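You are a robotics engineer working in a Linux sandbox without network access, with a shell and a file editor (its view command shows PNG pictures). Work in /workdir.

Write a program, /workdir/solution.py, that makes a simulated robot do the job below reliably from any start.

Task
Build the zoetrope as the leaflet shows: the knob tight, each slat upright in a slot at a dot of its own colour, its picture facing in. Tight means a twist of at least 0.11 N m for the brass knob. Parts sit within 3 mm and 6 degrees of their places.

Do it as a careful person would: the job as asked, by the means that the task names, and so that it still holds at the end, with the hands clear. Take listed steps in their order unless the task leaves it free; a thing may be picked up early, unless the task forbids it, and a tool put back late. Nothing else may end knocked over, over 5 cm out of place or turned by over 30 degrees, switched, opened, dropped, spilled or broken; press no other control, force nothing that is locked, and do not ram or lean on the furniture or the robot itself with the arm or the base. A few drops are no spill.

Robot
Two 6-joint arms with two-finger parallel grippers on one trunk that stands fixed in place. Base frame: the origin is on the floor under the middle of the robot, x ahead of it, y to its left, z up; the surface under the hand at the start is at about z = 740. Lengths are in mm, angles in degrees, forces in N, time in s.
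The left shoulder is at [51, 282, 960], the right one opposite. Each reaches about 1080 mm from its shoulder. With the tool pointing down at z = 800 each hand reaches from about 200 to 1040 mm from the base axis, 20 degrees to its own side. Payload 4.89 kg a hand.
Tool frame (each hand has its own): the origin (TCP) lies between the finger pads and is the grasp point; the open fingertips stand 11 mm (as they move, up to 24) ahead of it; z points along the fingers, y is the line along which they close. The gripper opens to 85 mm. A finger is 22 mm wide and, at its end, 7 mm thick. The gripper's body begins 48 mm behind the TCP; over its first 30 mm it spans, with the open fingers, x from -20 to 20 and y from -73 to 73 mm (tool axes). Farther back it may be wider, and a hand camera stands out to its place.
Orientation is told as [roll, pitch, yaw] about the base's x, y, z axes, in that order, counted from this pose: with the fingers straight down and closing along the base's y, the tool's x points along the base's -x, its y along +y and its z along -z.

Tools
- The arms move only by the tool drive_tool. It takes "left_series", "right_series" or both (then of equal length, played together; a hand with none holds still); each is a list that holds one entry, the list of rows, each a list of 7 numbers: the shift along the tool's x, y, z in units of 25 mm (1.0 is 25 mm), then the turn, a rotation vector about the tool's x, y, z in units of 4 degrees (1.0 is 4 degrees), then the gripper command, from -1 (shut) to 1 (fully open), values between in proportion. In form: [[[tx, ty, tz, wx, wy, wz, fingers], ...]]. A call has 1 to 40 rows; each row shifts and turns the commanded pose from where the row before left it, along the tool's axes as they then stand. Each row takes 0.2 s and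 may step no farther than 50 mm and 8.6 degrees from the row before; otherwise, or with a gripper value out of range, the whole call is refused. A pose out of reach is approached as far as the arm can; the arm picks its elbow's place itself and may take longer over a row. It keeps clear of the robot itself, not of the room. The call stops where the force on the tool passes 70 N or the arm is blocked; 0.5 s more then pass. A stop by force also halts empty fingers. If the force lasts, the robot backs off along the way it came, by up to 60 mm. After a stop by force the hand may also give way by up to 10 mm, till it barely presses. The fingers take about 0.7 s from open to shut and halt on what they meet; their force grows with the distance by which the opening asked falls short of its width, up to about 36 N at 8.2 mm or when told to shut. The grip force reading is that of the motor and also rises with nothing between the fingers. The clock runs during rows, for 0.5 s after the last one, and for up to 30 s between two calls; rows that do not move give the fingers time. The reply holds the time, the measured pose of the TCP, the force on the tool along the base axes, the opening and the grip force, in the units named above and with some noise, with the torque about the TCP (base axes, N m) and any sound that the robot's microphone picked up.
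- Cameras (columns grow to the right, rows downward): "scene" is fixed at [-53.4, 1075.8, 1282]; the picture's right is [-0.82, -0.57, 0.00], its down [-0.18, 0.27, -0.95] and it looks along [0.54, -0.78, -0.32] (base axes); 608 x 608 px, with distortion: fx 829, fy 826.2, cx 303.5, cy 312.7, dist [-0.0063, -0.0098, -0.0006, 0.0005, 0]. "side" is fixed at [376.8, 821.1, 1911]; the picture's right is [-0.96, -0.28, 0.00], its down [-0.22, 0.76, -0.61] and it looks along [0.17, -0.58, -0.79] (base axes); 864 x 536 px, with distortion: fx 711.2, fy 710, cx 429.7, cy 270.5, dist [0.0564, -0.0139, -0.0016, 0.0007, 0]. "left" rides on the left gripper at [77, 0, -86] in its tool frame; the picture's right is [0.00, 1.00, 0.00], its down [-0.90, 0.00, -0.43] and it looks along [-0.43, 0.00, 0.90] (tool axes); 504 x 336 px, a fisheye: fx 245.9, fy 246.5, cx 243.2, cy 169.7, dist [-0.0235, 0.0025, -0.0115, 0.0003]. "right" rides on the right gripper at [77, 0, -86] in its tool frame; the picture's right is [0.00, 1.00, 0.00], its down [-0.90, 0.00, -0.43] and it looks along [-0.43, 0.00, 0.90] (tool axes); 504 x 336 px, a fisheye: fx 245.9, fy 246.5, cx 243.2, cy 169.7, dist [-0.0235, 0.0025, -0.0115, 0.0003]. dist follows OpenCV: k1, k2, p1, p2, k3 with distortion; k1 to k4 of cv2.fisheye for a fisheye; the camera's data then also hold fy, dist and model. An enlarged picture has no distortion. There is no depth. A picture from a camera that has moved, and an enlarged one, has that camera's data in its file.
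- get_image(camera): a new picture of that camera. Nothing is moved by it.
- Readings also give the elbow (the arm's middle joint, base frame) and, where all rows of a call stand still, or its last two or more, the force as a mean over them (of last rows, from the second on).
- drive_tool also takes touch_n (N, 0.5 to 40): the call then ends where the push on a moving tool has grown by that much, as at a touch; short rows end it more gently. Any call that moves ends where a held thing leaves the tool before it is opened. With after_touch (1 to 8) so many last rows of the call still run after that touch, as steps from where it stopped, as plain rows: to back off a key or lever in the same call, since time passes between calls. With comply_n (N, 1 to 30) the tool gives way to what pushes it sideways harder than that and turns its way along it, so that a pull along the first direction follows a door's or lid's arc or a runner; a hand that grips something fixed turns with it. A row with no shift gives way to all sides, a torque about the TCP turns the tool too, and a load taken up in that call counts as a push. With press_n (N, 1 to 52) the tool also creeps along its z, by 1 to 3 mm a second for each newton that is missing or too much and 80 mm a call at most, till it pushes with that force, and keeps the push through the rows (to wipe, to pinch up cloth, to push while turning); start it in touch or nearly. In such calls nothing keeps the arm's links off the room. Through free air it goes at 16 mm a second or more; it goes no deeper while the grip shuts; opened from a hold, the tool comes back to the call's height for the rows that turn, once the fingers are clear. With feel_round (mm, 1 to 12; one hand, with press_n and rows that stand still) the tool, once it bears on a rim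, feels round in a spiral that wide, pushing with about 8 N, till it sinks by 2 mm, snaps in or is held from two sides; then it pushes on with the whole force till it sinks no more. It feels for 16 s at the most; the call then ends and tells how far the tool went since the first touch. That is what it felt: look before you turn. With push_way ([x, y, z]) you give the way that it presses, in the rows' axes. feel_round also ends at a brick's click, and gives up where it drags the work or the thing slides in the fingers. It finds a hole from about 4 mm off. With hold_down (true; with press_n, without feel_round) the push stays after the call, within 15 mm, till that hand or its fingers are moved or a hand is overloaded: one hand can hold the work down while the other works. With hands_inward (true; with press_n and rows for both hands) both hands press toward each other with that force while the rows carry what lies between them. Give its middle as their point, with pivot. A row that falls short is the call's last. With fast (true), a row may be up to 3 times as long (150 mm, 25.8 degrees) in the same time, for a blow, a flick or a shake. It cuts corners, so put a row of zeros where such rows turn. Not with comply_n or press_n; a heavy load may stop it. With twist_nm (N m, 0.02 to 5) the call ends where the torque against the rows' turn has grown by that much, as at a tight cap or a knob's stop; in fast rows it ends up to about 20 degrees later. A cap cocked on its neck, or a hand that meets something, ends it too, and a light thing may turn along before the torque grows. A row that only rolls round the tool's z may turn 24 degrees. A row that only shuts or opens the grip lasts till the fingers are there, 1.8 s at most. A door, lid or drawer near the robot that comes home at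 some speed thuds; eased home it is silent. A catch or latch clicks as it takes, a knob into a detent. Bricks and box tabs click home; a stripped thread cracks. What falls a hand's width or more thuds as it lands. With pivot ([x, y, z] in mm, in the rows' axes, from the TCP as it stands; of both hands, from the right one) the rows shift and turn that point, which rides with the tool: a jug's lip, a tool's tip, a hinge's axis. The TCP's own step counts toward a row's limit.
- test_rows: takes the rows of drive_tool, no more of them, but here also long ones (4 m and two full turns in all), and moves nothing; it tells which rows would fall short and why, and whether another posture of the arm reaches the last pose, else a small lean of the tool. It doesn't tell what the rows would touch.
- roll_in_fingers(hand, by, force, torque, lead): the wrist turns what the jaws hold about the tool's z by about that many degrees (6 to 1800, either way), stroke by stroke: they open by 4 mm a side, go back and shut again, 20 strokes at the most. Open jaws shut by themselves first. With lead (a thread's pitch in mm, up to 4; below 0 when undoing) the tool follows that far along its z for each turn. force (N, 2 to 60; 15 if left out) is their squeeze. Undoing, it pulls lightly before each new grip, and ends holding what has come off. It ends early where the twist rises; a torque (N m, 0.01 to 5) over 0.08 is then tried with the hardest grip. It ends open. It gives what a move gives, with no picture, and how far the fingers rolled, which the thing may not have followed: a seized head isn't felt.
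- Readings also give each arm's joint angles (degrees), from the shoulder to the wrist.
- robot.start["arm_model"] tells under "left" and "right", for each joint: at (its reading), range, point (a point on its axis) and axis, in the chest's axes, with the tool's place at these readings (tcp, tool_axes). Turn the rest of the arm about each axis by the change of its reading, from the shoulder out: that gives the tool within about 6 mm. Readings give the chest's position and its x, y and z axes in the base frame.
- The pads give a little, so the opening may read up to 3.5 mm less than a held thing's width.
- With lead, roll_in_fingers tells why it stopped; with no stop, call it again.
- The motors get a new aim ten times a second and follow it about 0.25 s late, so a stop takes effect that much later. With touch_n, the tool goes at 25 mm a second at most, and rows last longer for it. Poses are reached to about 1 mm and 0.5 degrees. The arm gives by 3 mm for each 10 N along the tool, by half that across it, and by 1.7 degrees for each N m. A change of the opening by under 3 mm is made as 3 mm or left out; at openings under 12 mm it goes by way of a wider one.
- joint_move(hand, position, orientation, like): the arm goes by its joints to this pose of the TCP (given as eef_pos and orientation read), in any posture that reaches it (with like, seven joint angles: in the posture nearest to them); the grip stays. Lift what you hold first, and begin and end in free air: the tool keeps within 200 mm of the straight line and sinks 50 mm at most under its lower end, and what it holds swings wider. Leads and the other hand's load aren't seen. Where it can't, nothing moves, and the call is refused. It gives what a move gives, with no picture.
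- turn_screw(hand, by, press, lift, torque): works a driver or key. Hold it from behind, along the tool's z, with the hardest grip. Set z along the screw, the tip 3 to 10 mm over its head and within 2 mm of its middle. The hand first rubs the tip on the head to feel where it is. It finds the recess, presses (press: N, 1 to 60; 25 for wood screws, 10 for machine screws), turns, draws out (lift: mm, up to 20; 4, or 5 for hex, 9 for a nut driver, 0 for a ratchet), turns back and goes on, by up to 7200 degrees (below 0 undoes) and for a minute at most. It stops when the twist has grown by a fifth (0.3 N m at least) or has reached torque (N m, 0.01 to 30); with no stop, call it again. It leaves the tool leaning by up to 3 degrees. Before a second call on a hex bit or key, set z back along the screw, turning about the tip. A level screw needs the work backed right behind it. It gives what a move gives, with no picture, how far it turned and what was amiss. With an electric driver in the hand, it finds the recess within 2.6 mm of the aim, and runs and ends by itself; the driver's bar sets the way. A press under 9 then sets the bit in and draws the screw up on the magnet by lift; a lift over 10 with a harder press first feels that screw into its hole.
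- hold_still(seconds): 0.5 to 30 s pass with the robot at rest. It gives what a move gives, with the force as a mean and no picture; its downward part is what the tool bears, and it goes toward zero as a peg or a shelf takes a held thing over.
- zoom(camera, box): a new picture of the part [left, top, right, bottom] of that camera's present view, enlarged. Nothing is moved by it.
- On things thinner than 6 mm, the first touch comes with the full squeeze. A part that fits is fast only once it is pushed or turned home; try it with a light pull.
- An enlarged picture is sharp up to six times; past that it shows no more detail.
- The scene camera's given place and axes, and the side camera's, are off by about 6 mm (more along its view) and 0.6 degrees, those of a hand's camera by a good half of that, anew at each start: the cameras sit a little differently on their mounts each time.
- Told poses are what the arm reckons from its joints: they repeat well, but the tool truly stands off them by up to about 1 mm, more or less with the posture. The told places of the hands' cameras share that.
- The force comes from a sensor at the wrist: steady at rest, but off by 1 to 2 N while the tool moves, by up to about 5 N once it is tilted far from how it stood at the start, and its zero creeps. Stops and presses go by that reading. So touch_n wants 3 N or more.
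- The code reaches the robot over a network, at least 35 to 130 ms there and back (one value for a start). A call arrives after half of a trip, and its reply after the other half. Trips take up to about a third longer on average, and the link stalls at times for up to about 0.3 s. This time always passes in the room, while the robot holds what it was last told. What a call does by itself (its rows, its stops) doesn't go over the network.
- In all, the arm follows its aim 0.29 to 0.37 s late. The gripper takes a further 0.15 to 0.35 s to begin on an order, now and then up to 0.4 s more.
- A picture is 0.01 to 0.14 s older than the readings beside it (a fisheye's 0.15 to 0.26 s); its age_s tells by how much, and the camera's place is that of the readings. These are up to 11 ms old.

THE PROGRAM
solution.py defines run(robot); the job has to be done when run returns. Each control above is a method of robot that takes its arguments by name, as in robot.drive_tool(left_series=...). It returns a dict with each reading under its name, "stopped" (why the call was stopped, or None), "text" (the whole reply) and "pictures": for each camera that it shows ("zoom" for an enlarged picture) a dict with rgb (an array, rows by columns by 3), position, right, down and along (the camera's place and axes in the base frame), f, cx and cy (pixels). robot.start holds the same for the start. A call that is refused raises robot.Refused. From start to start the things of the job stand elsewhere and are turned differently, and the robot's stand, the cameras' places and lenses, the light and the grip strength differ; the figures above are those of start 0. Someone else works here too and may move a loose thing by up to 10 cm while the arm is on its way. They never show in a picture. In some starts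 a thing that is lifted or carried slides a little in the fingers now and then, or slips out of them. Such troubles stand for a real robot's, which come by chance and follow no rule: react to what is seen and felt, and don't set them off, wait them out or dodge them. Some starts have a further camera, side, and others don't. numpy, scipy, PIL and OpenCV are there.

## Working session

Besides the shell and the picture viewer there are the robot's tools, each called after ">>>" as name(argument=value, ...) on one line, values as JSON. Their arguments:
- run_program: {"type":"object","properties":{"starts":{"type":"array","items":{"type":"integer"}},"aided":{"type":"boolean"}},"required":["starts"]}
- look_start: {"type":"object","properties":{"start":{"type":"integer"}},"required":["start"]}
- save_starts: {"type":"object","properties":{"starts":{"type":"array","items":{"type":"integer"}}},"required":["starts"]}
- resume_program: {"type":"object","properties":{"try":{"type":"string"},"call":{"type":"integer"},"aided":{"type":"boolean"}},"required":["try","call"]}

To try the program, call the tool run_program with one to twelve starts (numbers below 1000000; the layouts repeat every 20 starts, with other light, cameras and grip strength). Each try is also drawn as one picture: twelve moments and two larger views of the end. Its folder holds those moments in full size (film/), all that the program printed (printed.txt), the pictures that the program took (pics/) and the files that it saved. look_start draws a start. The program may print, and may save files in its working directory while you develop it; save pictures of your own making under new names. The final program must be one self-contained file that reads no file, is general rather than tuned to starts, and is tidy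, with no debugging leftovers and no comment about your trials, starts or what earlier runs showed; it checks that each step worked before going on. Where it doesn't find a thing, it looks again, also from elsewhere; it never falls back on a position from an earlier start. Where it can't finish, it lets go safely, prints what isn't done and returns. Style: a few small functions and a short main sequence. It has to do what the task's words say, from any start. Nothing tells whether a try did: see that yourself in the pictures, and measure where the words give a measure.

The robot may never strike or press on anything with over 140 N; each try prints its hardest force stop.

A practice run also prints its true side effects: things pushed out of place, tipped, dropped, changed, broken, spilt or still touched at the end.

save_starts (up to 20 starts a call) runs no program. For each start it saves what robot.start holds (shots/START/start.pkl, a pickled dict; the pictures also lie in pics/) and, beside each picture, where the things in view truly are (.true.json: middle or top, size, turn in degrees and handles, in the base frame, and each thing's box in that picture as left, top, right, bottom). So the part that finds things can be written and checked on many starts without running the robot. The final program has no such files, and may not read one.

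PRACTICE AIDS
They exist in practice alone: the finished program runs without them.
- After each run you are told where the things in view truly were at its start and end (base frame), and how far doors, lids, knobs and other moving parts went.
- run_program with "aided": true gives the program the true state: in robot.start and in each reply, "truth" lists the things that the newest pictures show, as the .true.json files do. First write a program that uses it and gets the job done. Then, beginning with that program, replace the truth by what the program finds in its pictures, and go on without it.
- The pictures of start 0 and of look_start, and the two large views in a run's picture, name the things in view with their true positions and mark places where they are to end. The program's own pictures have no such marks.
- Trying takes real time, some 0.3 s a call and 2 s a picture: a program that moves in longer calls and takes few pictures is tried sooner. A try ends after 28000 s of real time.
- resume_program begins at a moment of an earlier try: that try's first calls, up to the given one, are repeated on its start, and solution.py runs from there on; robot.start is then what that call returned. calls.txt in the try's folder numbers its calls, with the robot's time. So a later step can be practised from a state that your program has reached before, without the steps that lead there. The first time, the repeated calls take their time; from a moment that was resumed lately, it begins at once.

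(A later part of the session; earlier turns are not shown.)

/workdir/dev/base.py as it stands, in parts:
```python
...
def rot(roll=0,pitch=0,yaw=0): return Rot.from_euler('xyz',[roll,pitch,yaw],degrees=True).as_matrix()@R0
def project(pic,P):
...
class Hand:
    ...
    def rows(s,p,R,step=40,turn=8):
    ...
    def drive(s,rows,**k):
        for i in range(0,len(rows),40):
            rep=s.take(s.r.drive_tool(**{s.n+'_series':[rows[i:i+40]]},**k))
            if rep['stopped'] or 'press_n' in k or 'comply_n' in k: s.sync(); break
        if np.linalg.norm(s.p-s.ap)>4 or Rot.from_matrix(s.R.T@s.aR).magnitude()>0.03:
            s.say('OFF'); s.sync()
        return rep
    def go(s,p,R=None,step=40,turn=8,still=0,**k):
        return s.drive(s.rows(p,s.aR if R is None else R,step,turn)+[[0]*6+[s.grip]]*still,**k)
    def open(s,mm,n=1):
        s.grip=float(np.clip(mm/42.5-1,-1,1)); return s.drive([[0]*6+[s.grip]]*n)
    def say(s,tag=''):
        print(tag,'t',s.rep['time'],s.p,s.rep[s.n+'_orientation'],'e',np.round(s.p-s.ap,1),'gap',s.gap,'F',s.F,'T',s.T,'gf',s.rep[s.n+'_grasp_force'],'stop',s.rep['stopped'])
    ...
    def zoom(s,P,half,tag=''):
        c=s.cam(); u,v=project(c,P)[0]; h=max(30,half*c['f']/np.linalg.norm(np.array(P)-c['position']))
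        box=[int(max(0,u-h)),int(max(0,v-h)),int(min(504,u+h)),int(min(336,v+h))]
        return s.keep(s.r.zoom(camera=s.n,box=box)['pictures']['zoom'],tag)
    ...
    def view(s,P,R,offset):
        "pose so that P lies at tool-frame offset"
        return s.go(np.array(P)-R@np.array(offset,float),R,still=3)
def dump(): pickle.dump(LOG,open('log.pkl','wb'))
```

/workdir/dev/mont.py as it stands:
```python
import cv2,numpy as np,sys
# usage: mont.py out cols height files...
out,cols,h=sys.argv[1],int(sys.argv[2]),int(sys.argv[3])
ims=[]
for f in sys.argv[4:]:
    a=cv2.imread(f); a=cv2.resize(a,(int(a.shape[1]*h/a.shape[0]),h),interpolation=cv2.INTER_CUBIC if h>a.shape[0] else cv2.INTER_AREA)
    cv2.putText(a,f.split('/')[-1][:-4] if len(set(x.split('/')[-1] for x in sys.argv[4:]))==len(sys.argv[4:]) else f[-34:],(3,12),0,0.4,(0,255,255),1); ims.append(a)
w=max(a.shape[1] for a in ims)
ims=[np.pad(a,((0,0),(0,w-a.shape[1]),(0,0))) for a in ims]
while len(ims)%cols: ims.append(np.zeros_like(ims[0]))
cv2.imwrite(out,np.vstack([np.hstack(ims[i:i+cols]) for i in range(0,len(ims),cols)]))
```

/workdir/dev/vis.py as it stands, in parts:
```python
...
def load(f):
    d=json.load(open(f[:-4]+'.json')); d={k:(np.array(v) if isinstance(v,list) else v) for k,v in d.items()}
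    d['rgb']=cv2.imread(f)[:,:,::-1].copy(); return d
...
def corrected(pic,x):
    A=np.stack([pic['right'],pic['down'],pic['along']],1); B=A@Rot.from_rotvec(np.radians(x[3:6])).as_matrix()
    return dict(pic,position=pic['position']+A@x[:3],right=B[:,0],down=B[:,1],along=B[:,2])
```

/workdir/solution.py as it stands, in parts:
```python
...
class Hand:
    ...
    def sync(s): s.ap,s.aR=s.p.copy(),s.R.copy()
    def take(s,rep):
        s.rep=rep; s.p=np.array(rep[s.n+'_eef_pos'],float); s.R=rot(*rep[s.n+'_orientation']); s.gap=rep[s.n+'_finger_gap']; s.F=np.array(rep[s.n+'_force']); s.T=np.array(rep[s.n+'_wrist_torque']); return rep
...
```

View /workdir/pics/m.png

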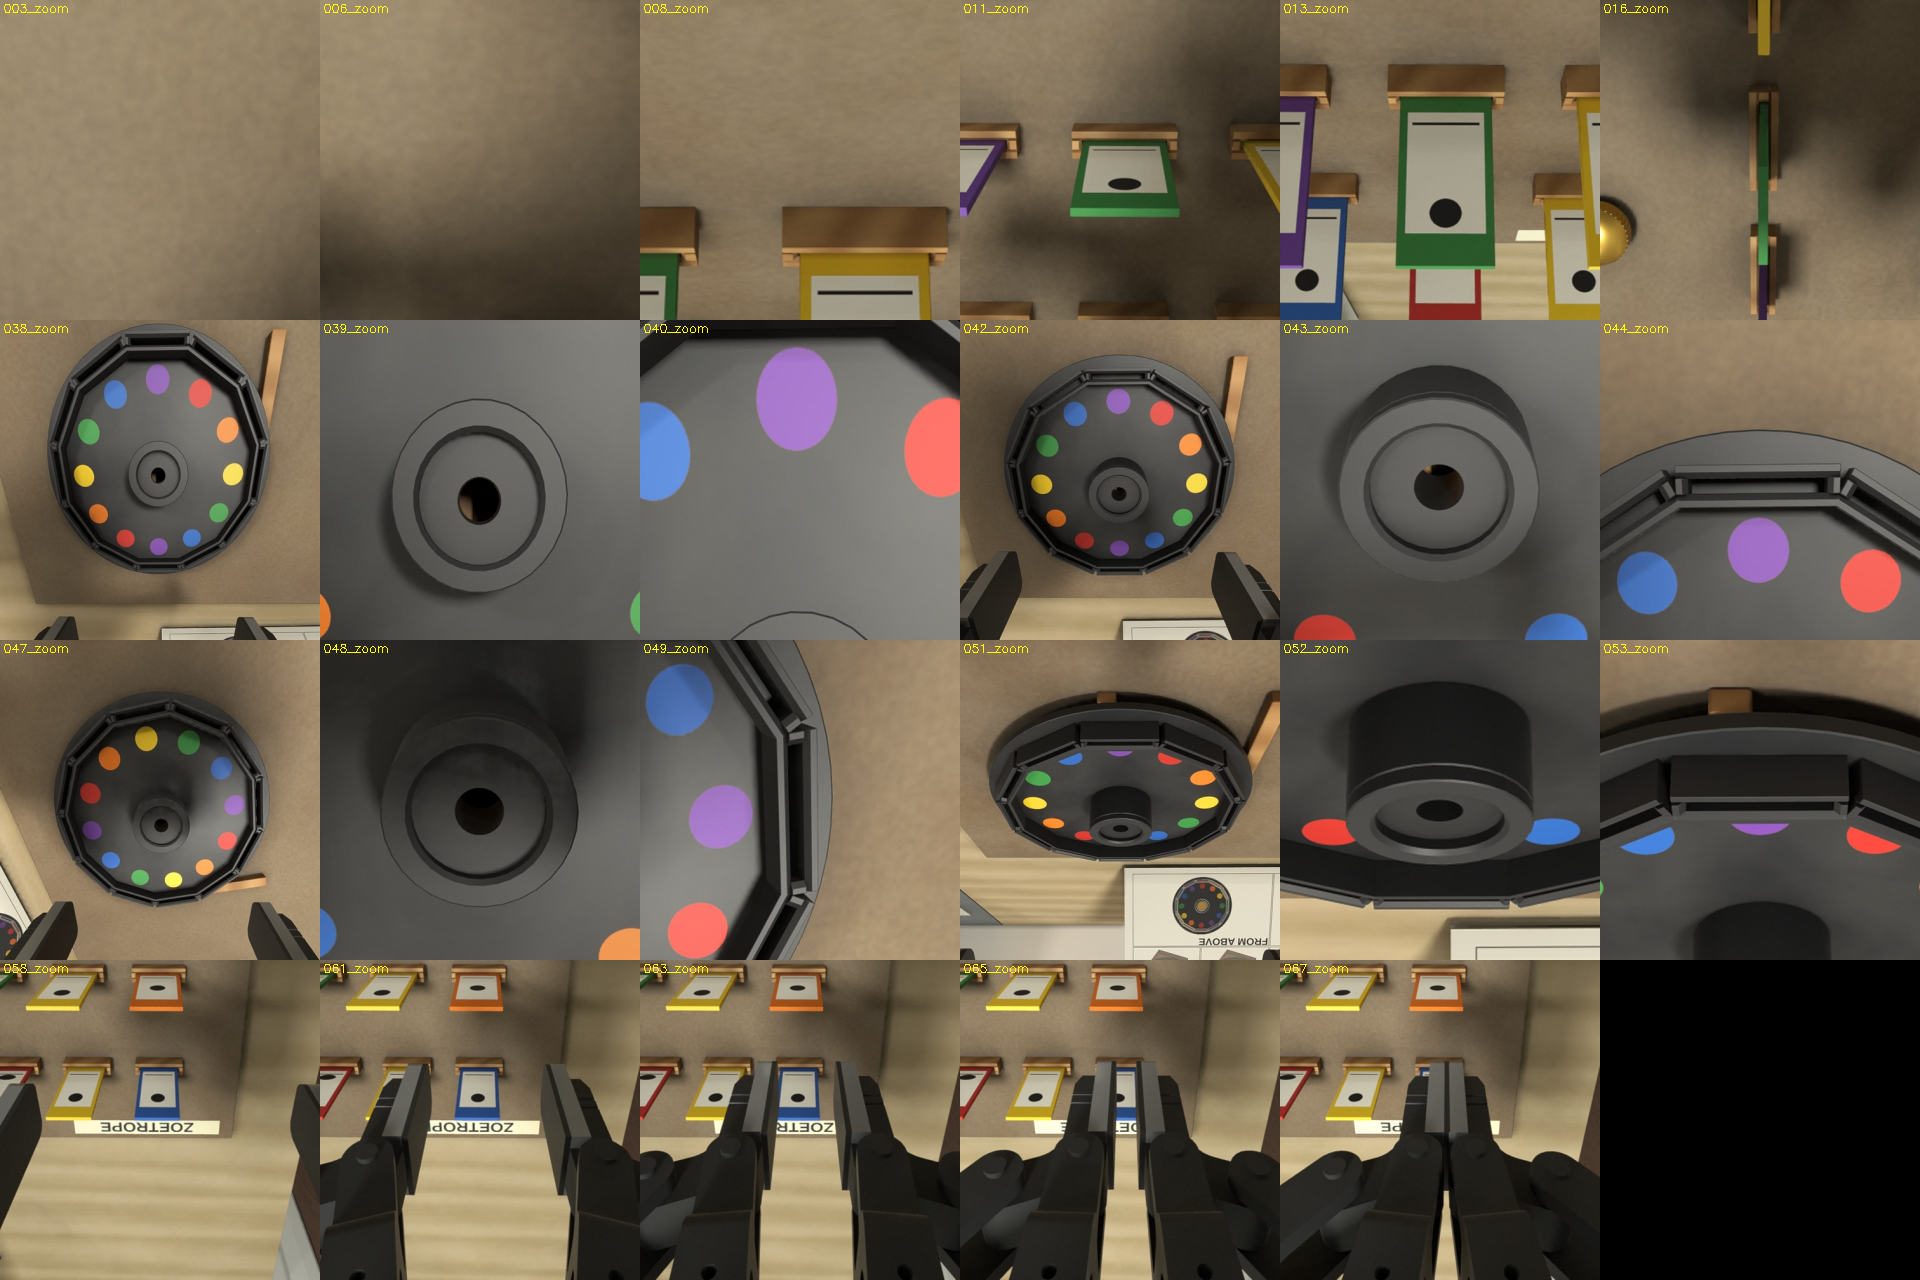

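```bash
cd /workdir
cat > /tmp/c.py <<'E'
import sys,pickle; sys.path.insert(0,'dev')
np=__import__('numpy'); np.set_printoptions(suppress=True,precision=2)
from vis import *
LOG=pickle.load(open('runs/006_start4/log.pkl','rb'))
xR=np.array([1.69,-1,1.73,-.02,-.26,-.16]); xL=np.array([-1.46,-2.31,0.9,0.01,0.01,-0.14])
g=lambda tag:[corrected(l['pic'],xR if l['hand']=='right' else xL) for l in LOG if l['tag']==tag]
D=g('disc')
def dots(p):
    a=p['rgb'].astype(int); m=((a.max(2)-a.min(2))>45)&(a.max(2)>60)
    n,lab,st,c=cv2.connectedComponentsWithStats(m.astype(np.uint8))
    return [c[i] for i in range(1,n) if 300<st[i,4]<2500 and st[i,4]>0.7*st[i,2]*st[i,3]]
obs=[np.array(dots(p)) for p in D[:3]]; print([len(o) for o in obs])
def model(x):
    a=np.radians(x[4]+30*np.arange(12)); return np.c_[x[0]+x[3]*np.cos(a),x[1]+x[3]*np.sin(a),np.full(12,x[2])]
def res(x):
    r=[]
    for p,o in zip(D,obs):
        uv=project(p,model(x)); d=o[:,None]-uv[None]; j=np.linalg.norm(d,axis=2).argmin(1); r+=list(d[np.arange(len(o)),j].ravel())
    return np.array(r)
s=least_squares(res,[665,-398,763,60,0],loss='soft_l1'); print(s.x,np.abs(s.fun).mean())
def plane(pic,c,u,v,hu,hv,res,gain=1):
    a=np.arange(-hu,hu,res); b=np.arange(hv,-hv,-res); A,B=np.meshgrid(a,b)
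    Q=np.array(c)+A.reshape(-1,1)*np.array(u)+B.reshape(-1,1)*np.array(v); uv=project(pic,Q).astype(np.float32).reshape(len(b),len(a),2)
    im=cv2.convertScaleAbs(cv2.remap(pic['rgb'],uv[...,0],uv[...,1],cv2.INTER_CUBIC)[:,:,::-1].copy(),alpha=gain)
    for t in range(-int(hv//5)*5,int(hv)+1,5):
        y=int((hv-t)/res); cv2.line(im,(0,y),(15,y),(0,255,0),1); cv2.putText(im,str(t),(17,y+4),0,0.35,(0,255,0))
    for t in range(-int(hu//5)*5,int(hu)+1,5):
        y=int((hu+t)/res); cv2.line(im,(y,0),(y,15),(0,255,0),1); cv2.putText(im,str(t),(y-6,27),0,0.35,(0,255,0))
    return im
c=s.x[:3]; S=g('slot'); H=g('hub'); SL=g('slat')
ims=[plane(S[1],[c[0]-80,c[1],774],[0,1,0],[1,0,0],25,25,0.1,1.8),plane(S[2],[c[0]-80,c[1],774],[0,1,0],[1,0,0],25,25,0.1,1.8),plane(S[3],[c[0]-84.5,c[1],770],[0,1,0],[0,0,1],25,25,0.1,2.5),
plane(H[0],[c[0],c[1],787],[0,1,0],[1,0,0],25,25,0.1,1.5),plane(H[3],[c[0],c[1],787],[0,1,0],[1,0,0],25,25,0.1,2),plane(SL[1],[613.5,111,788],[0,1,0],[0,0,1],50,50,0.2)]
cv2.imwrite('pics/m.png',np.vstack([np.hstack(ims[:3]),np.hstack(ims[3:])]))
E
python3 /tmp/c.py
```

```text
[12, 12, 12]
[ 664.81 -397.94  761.37   61.95    0.23] 0.25263491961949824
```

View /workdir/pics/m.png

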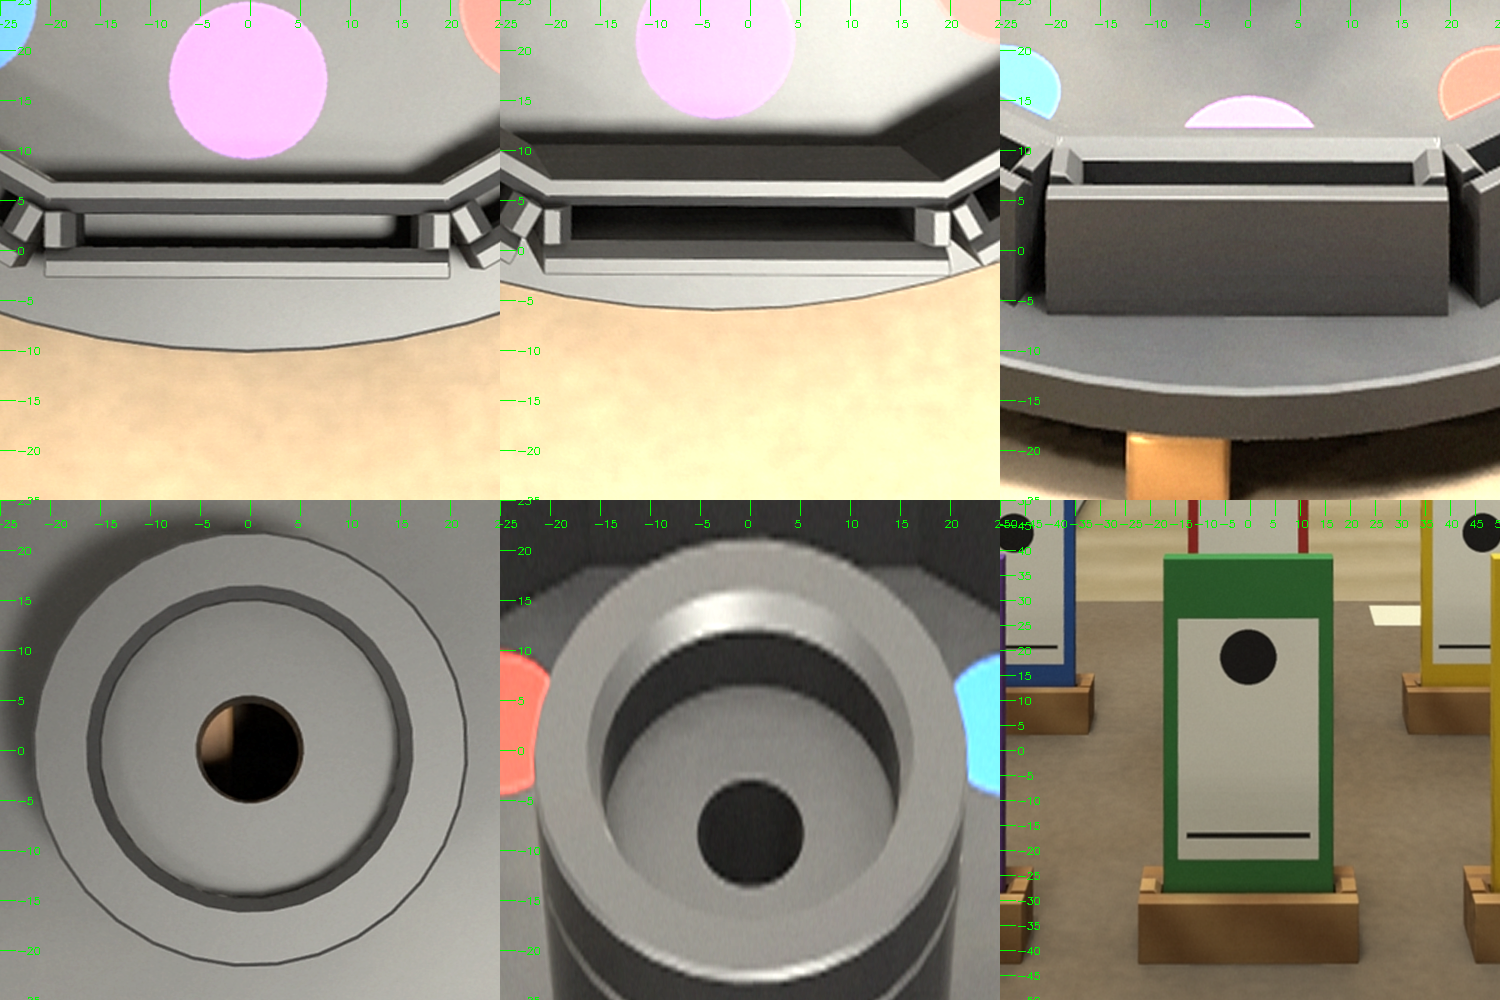

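```bash
cd /workdir
cat dev/base.py > solution.py; cat >> solution.py <<'E'
def tip(g): return np.interp(g,[0,20,30,42,55,85],[24,24,23.4,22,20,11])
def truth(robot,name=None):
    T=robot.get_image(camera='side')['truth']
    return [t for t in T if name is None or name in t['name']]
def show(robot,name,near):
    T=truth(robot,name)
    if T:
        t=min(T,key=lambda t:np.linalg.norm(np.array(t['centre'])-near)); print('   truth',t['name'],t['centre'],t['yaw'],t['tilt'],t['foot_top_z']); return t
def fine(H,p,R=None):
    H.go(p,R,still=1)
    for i in range(2):
        e=np.array(p)-H.p
        if np.hypot(*e[:2])<0.35: break
        a=H.ap+e; H.drive(H.rows(a+[0,0,4],H.aR)+H.rows(a,H.aR)+[[0]*6+[H.grip]]); H.ap=np.array(p,float)
def down(H,dz,**k):
    return H.go(H.ap-[0,0,dz],step=3,**k)
def pick(H,top,width,depth,R,opening):
    z=top[2]-depth+tip(width)
    H.go([*H.ap[:2],930]); H.go([top[0],top[1],930],R); H.open(opening); fine(H,[top[0],top[1],z+depth+4]); H.go([top[0],top[1],z],step=5,touch_n=6); H.open(0); H.say('grip')
    H.go(H.ap+[0,0,16],step=4); H.go([*H.ap[:2],930]); H.say('lift')
    return z
def thread(H,S,below,opening):
    "below: TCP height over the part's underside"
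    H.go([S[0],S[1],max(930,S[2]+below+15)],rot(),still=1); H.say('over'); fine(H,[S[0],S[1],S[2]+below+4])
    for i in range(3):
        H.go(H.ap-[0,0,95],step=4,touch_n=8,comply_n=2); H.say('in'); print('  underside',H.p[2]-below)
        break
    H.go(H.ap,still=4,press_n=15); H.say('press'); print('  underside',H.p[2]-below)
    H.open(opening); H.go([*H.ap[:2],930])
def run(robot):
    L=Hand(robot,'left'); R=Hand(robot,'right')
    T=robot.start['truth']
    bs=sorted([np.array(t['centre']) for t in T if t['name']=='ball bearing'],key=lambda c:c[1]); b=bs[0]+[0,0,5]
    S=b+[115,-210,87.5]
    R.go([500,-500,1080],rot())
    c=np.array([t['centre'] for t in T if 'collar' in t['name']][0])
    z=pick(L,c+[0,0,9],20,8,rot(),34); thread(L,S,z-749,34); show(robot,'collar',S)
    z=pick(L,b,30,6,rot(),44); thread(L,S,z-756,44); show(robot,'bearing',S)
    L.go([500,350,1000])
    D=np.array([t['centre'] for t in T if 'disc' in t['name']][0])
    z=pick(R,D+[0,0,15],43,18,rot(),60); thread(R,S,z-757,60); R.go([500,-500,1080]); show(robot,'disc',S)
    z=pick(L,b+[0,62,0],30,4.5,rot(),44); thread(L,S,z-756,44); show(robot,'bearing',S)
    z=pick(L,b+[0,122,0],24,6,rot(),38); thread(L,S,z-756,38); show(robot,'washer',S)
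    K=b+[95,30,0]
    for e,o in [((0,0,0),(77,0,110)),((0,0,0),(0,0,110)),((0,-45,0),(0,0,170))]:
        L.view(K,rot(*e),o); L.zoom(K,55,'knob')
    dump()
E
```

```text
(no output)
```

>>> run_program(starts=[0], aided=true)

```text
start 0: the program ran to its end; ended at 151 s after 98 calls; force stops 0; side effects: none; picture: runs/007_start0/film.png
truly, at the start (base frame, mm): brass collar middle [506.0, 126.0, 758.0], turned 78.0 degrees; ball bearing middle [525.0, 250.0, 760.0], turned -90.0 degrees; ball bearing middle [525.0, 312.0, 760.0], turned -90.0 degrees; thick nylon washer middle [525.0, 372.0, 760.0], turned -90.0 degrees; black drum disc middle [695.0, -251.0, 772.0], turned 38.0 degrees; red slat middle [755.0, 261.0, 788.0], turned -90.0 degrees; orange slat middle [525.0, -112.0, 788.0], turned -90.0 degrees; yellow slat middle [665.0, 327.0, 788.0], turned -90.0 degrees; green slat middle [525.0, -310.0, 788.0], turned -90.0 degrees; blue slat middle [755.0, 393.0, 788.0], turned -90.0 degrees; purple slat middle [665.0, 195.0, 788.0], turned -90.0 degrees; red slat middle [525.0, -178.0, 788.0], turned -90.0 degrees; orange slat middle [665.0, 393.0, 788.0], turned -90.0 degrees; yellow slat middle [755.0, 327.0, 788.0], turned -90.0 degrees; green slat middle [665.0, 261.0, 788.0], turned -90.0 degrees; blue slat middle [755.0, 195.0, 788.0], turned -90.0 degrees
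truly, at the end (base frame, mm): brass collar middle [640.0, 40.0, 784.0], turned 75.0 degrees; ball bearing middle [640.0, 40.0, 809.0], turned -90.0 degrees; ball bearing middle [640.0, 40.0, 840.0], turned -90.0 degrees; thick nylon washer middle [639.0, 40.0, 849.0], turned -90.0 degrees; black drum disc middle [640.0, 40.0, 824.0], turned 38.0 degrees; red slat middle [755.0, 261.0, 788.0], turned -90.0 degrees; orange slat middle [525.0, -112.0, 788.0], turned -90.0 degrees; yellow slat middle [665.0, 327.0, 788.0], turned -90.0 degrees; green slat middle [525.0, -310.0, 788.0], turned -90.0 degrees; blue slat middle [755.0, 393.0, 788.0], turned -90.0 degrees; purple slat middle [665.0, 195.0, 788.0], turned -90.0 degrees; red slat middle [525.0, -178.0, 788.0], turned -90.0 degrees; orange slat middle [665.0, 393.0, 788.0], turned -90.0 degrees; yellow slat middle [755.0, 327.0, 788.0], turned -90.0 degrees; green slat middle [665.0, 261.0, 788.0], turned -90.0 degrees; blue slat middle [755.0, 195.0, 788.0], turned -90.0 degrees

  underside 837.5538461538462
OFF t 85.4 [640.3  39.7 922.9] [0.0, 0.0, 0.1] e [-0.1 -0.3 -7.1] gap 60.1 F [ 0.2  0.1 -0.3] T [-0.03  0.04 -0.01] gf 0.1 stop None
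   truth black drum disc [640.0, 40.0, 853.0] 38.0 0 [838.0, 868.0]
grip t 99.5 [525.1 311.3 784.7] [0.0, -0.1, 0.0] e [ 0.1 -0.7  0.8] gap 29.9 F [-0.2  0.3  0.4] T [-0.03  0.02  0.  ] gf 36.3 stop None
lift t 102.6 [524.6 311.6 930.3] [0.0, 0.0, 0.0] e [-0.4 -0.4  0.3] gap 29.9 F [ 0.5 -0.5 -0.1] T [ 0.04  0.1  -0.02] gf 35.5 stop None
over t 105.1 [639.7  39.1 930.5] [0.0, -0.1, 0.0] e [-0.3 -0.9  0.5] gap 29.9 F [ 0.   0.2 -0.3] T [-0.02  0.01  0.  ] gf 36.0 stop None
OFF t 106.4 [640.7  39.  890.3] [-0.1, -0.4, 0.0] e [ 0.7 -1.   5.9] gap 29.9 F [-0.8  0.1 11.9] T [-0.04  0.04 -0.01] gf 36.1 stop None
in t 111.0 [639.9  40.  867.9] [-0.2, -0.4, -0.1] e [0. 0. 0.] gap 29.9 F [-0.2  0.1  2.7] T [ 0.01  0.05 -0.02] gf 36.0 stop stopped in row 7 (left hand): the force on the tool changed by as much as was asked; the commanded pose now lies on the row's line, as far along as the tool got
  underside 840.0
press t 112.7 [640.   39.8 866.8] [-0.2, -0.5, -0.1] e [0. 0. 0.] gap 29.9 F [-2.7  1.2 13.6] T [0.1  0.17 0.  ] gf 36.0 stop None
  underside 838.9
OFF t 115.6 [640.8  40.  923.5] [-0.2, -0.5, -0.1] e [ 0.8  0.2 -6.5] gap 43.6 F [-0.4 -0.1 -0.1] T [ 0.02 -0.05  0.01] gf 0.2 stop None
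   truth ball bearing [640.0, 40.0, 843.0] -90.0 2 [838.0, 848.0]
grip t 127.5 [525.9 372.2 782.7] [0.2, 0.0, -0.1] e [ 0.9  0.2 -0.1] gap 24.0 F [-0.2 -0.3  0.6] T [ 0.03  0.   -0.01] gf 35.8 stop None
lift t 130.6 [525.1 372.3 930.2] [0.0, 0.2, -0.1] e [0.1 0.3 0.2] gap 24.0 F [ 0.1  0.3 -0.4] T [-0.06  0.04 -0.02] gf 36.2 stop None
over t 133.3 [640.7  39.8 929.3] [-0.1, 0.1, -0.1] e [ 0.7 -0.2 -0.7] gap 24.0 F [-0.2  0.1 -0.3] T [ 0.   -0.01 -0.02] gf 35.7 stop None
in t 138.9 [639.9  40.  874.4] [0.0, 0.1, -0.1] e [0. 0. 0.] gap 24.0 F [-0.3 -0.4  0.4] T [0.06 0.01 0.01] gf 35.9 stop stopped in row 5 (left hand): the force on the tool changed by as much as was asked; the commanded pose now lies on the row's line, as far along as the tool got
  underside 847.64
press t 140.6 [639.9  39.8 871.3] [0.0, 0.0, -0.1] e [0. 0. 0.] gap 24.0 F [-3.5  1.2 13.6] T [0.1  0.06 0.02] gf 36.1 stop None
  underside 844.54
OFF t 143.5 [639.8  40.1 923.6] [0.0, 0.1, -0.1] e [-0.1  0.3 -6.4] gap 38.1 F [ 0.  -0.6 -0.1] T [ 0.05  0.05 -0.02] gf 0.0 stop None
   truth thick nylon washer [639.0, 40.0, 849.0] -90.0 1 [844.0, 853.0]
```

```bash
cd /workdir; d=$(ls -d runs/* | tail -1); echo $d; cut -c1-215 $d/printed.txt; python3 dev/mont.py pics/m.png 3 500 $(ls $d/pics/*zoom.png)
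```

```text
runs/007_start0
grip t 11.8 [506.2 126.2 783.1] [0.1, 0.0, 0.0] e [0.2 0.2 0.1] gap 19.6 F [-0.2  0.1  0.8] T [ 0.02 -0.02  0.02] gf 35.6 stop None
lift t 14.8 [506.2 126.1 930.7] [0.1, 0.0, 0.0] e [0.2 0.1 0.7] gap 19.6 F [ 0.2 -0.1 -0.2] T [ 0.01  0.05 -0.02] gf 35.9 stop None
over t 16.6 [640.2  39.6 930. ] [0.0, 0.0, 0.0] e [ 0.2 -0.4  0. ] gap 19.6 F [ 0.   0.  -0.5] T [-0.01  0.03 -0.03] gf 35.8 stop None
in t 22.9 [640.4  39.6 809. ] [0.1, -0.1, 0.0] e [0. 0. 0.] gap 19.1 F [-0.2 -0.9  1.1] T [0.11 0.02 0.02] gf 35.0 stop stopped in row 23 (left hand): the force on the tool changed by as much as was asked; the comma
  underside 775.0
press t 24.6 [640.5  39.5 808.9] [0.1, -0.1, 0.1] e [0. 0. 0.] gap 19.1 F [-3.3  1.6 15.7] T [0.14 0.16 0.08] gf 35.8 stop None
  underside 774.9
OFF t 27.9 [640.6  40.2 923.1] [0.0, -0.1, 0.0] e [ 0.1  0.7 -6.9] gap 34.3 F [ 0.   0.2 -0.5] T [-0.04  0.06  0.  ] gf 0.1 stop None
   truth brass collar [640.0, 40.0, 784.0] 75.0 0 [775.0, 793.0]
grip t 36.6 [525.4 250.3 783.1] [0.0, -0.1, 0.0] e [0.4 0.3 0.7] gap 29.9 F [-0.2 -0.2  0.1] T [0.05 0.   0.  ] gf 36.0 stop None
lift t 39.6 [524.7 250.  930.9] [0.0, 0.0, 0.0] e [-0.3  0.   0.9] gap 29.9 F [ 0.2  0.  -0.2] T [-0.02  0.05 -0.01] gf 36.0 stop None
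over t 42.6 [640.6  40.2 930. ] [0.0, -0.1, 0.0] e [0.6 0.2 0. ] gap 29.9 F [ 0.1  0.1 -0.1] T [-0.03  0.06 -0.02] gf 36.2 stop None
in t 49.5 [640.1  39.5 863.3] [0.0, -0.1, 0.0] e [0. 0. 0.] gap 29.9 F [ 0.4 -0.3  0.5] T [-0.02  0.04  0.01] gf 36.2 stop stopped in row 7 (left hand): the force on the tool changed by as much as was asked; the com
  underside 836.9
press t 51.2 [640.3  39.6 861.4] [0.0, -0.2, 0.0] e [0. 0. 0.] gap 29.9 F [-3.8  1.9 14.7] T [ 0.07  0.09 -0.02] gf 35.8 stop None
  underside 835.0
OFF t 54.1 [640.   40.  922.8] [0.0, -0.1, 0.0] e [-0.3  0.4 -7.2] gap 43.6 F [ 0.  -0.2 -0.1] T [ 0.01  0.03 -0.01] gf 0.0 stop None
   truth ball bearing [640.0, 40.0, 839.0] -90.0 0 [834.0, 843.0]
grip t 69.0 [ 695.5 -250.7  790.8] [0.0, 0.0, 0.1] e [ 0.5  0.3 -0. ] gap 43.6 F [-0.5 -0.2  0.6] T [-0.03 -0.06  0.  ] gf 35.8 stop None
lift t 72.0 [ 694.9 -251.3  930.1] [0.0, 0.1, 0.1] e [-0.1 -0.3  0.1] gap 43.6 F [ 0.1  0.4 -2. ] T [-0.07  0.02 -0.02] gf 35.5 stop None
over t 74.6 [639.4  40.4 930.2] [0.0, 0.0, 0.1] e [-0.6  0.4  0.2] gap 43.6 F [-0.1  0.1 -1.6] T [-0.02 -0.02  0.  ] gf 35.1 stop None
in t 80.4 [640.2  39.6 871.9] [0.0, 0.0, 0.1] e [0. 0. 0.] gap 43.6 F [-0.2 -0.1  1.5] T [-0.01 -0.01  0.  ] gf 35.3 stop stopped in row 8 (right hand): the force on the tool changed by as much as was asked; the com
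  underside 838.0538461538462
press t 82.1 [640.4  40.  871.4] [0.0, -0.1, 0.1] e [0. 0. 0.] gap 43.6 F [-2.4 -1.4 11.8] T [-0.09  0.09 -0.01] gf 35.7 stop None
  underside 837.5538461538462
OFF t 85.4 [640.3  39.7 922.9] [0.0, 0.0, 0.1] e [-0.1 -0.3 -7.1] gap 60.1 F [ 0.2  0.1 -0.3] T [-0.03  0.04 -0.01] gf 0.1 stop None
   truth black drum disc [640.0, 40.0, 853.0] 38.0 0 [838.0, 868.0]
grip t 99.5 [525.1 311.3 784.7] [0.0, -0.1, 0.0] e [ 0.1 -0.7  0.8] gap 29.9 F [-0.2  0.3  0.4] T [-0.03  0.02  0.  ] gf 36.3 stop None
lift t 102.6 [524.6 311.6 930.3] [0.0, 0.0, 0.0] e [-0.4 -0.4  0.3] gap 29.9 F [ 0.5 -0.5 -0.1] T [ 0.04  0.1  -0.02] gf 35.5 stop None
over t 105.1 [639.7  39.1 930.5] [0.0, -0.1, 0.0] e [-0.3 -0.9  0.5] gap 29.9 F [ 0.   0.2 -0.3] T [-0.02  0.01  0.  ] gf 36.0 stop None
OFF t 106.4 [640.7  39.  890.3] [-0.1, -0.4, 0.0] e [ 0.7 -1.   5.9] gap 29.9 F [-0.8  0.1 11.9] T [-0.04  0.04 -0.01] gf 36.1 stop None
in t 111.0 [639.9  40.  867.9] [-0.2, -0.4, -0.1] e [0. 0. 0.] gap 29.9 F [-0.2  0.1  2.7] T [ 0.01  0.05 -0.02] gf 36.0 stop stopped in row 7 (left hand): the force on the tool changed by as much as was asked; the 
  underside 840.0
press t 112.7 [640.   39.8 866.8] [-0.2, -0.5, -0.1] e [0. 0. 0.] gap 29.9 F [-2.7  1.2 13.6] T [0.1  0.17 0.  ] gf 36.0 stop None
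  underside 838.9
OFF t 115.6 [640.8  40.  923.5] [-0.2, -0.5, -0.1] e [ 0.8  0.2 -6.5] gap 43.6 F [-0.4 -0.1 -0.1] T [ 0.02 -0.05  0.01] gf 0.2 stop None
   truth ball bearing [640.0, 40.0, 843.0] -90.0 2 [838.0, 848.0]
grip t 127.5 [525.9 372.2 782.7] [0.2, 0.0, -0.1] e [ 0.9  0.2 -0.1] gap 24.0 F [-0.2 -0.3  0.6] T [ 0.03  0.   -0.01] gf 35.8 stop None
lift t 130.6 [525.1 372.3 930.2] [0.0, 0.2, -0.1] e [0.1 0.3 0.2] gap 24.0 F [ 0.1  0.3 -0.4] T [-0.06  0.04 -0.02] gf 36.2 stop None
over t 133.3 [640.7  39.8 929.3] [-0.1, 0.1, -0.1] e [ 0.7 -0.2 -0.7] gap 24.0 F [-0.2  0.1 -0.3] T [ 0.   -0.01 -0.02] gf 35.7 stop None
in t 138.9 [639.9  40.  874.4] [0.0, 0.1, -0.1] e [0. 0. 0.] gap 24.0 F [-0.3 -0.4  0.4] T [0.06 0.01 0.01] gf 35.9 stop stopped in row 5 (left hand): the force on the tool changed by as much as was asked; the comma
  underside 847.64
press t 140.6 [639.9  39.8 871.3] [0.0, 0.0, -0.1] e [0. 0. 0.] gap 24.0 F [-3.5  1.2 13.6] T [0.1  0.06 0.02] gf 36.1 stop None
  underside 844.54
OFF t 143.5 [639.8  40.1 923.6] [0.0, 0.1, -0.1] e [-0.1  0.3 -6.4] gap 38.1 F [ 0.  -0.6 -0.1] T [ 0.05  0.05 -0.02] gf 0.0 stop None
   truth thick nylon washer [639.0, 40.0, 849.0] -90.0 1 [844.0, 853.0]
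```

View /workdir/pics/m.png

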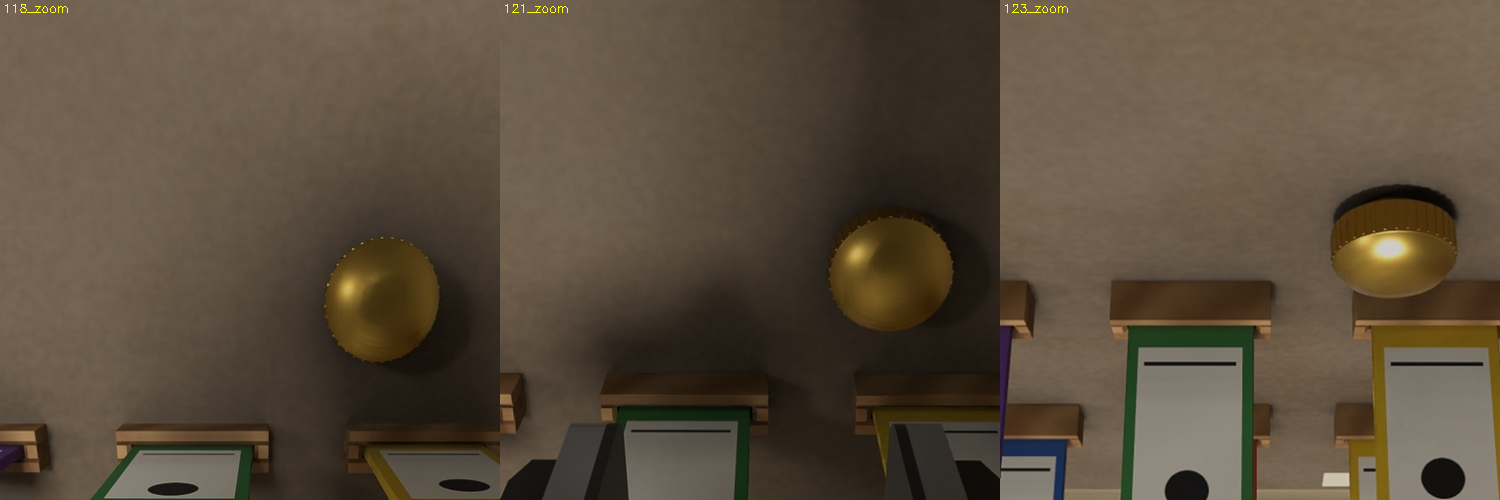

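```bash
cd /workdir; cp solution.py dev/aided1.py; python3 - <<'E'
s=open('solution.py').read()
a=s.index('def thread'); b=s.index('def run')
s=s[:a]+'''def thread(H,S,below,opening,seat):
    H.go([S[0],S[1],max(930,S[2]+below+15)],rot(),still=1); fine(H,[S[0],S[1],S[2]+below+4])
    H.go(H.ap-[0,0,95],step=4,touch_n=6,comply_n=2); print('  touch',round(H.p[2]-below,1))
    log=[]
    for i in range(30):
        H.drive([[0,0,3/25,0,0,0,-1],[0]*6+[-1],[0]*6+[-1]]) if False else H.take(H.r.drive_tool(**{H.n+'_series':[[[0,0,3/25,0,0,0,-1],[0]*6+[-1],[0]*6+[-1]]]}))
        log.append('%.1f:%.0f'%(H.p[2]-below,H.F[2]))
        if H.F[2]>42 or H.rep['stopped'] or H.p[2]-below<seat-3: break
    print(' '.join(log),H.rep['stopped'],H.gap); H.sync()
    H.go(H.ap+[0,0,H.F[2]*0.3]); H.open(opening); H.sync(); H.go([*H.ap[:2],930])
'''+s[b:]
s=s.replace('z-749,34)','z-749,34,775)').replace('pick(L,b,30,6,rot(),44); thread(L,S,z-756,44)','pick(L,b,30,8,rot(),44); thread(L,S,z-756,44,793)').replace('z-757,60)','z-757,60,798)').replace('4.5,rot(),44); thread(L,S,z-756,44)','4.5,rot(),44); thread(L,S,z-756,44,824)').replace('z-756,38)','z-756,38,833)')
s=s.replace("; H.say('grip')","").replace("; H.say('lift')","")
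a=s.index('    K=b+'); s=s[:a]
open('solution.py','w').write(s)
E
```

```text
(no output)
```

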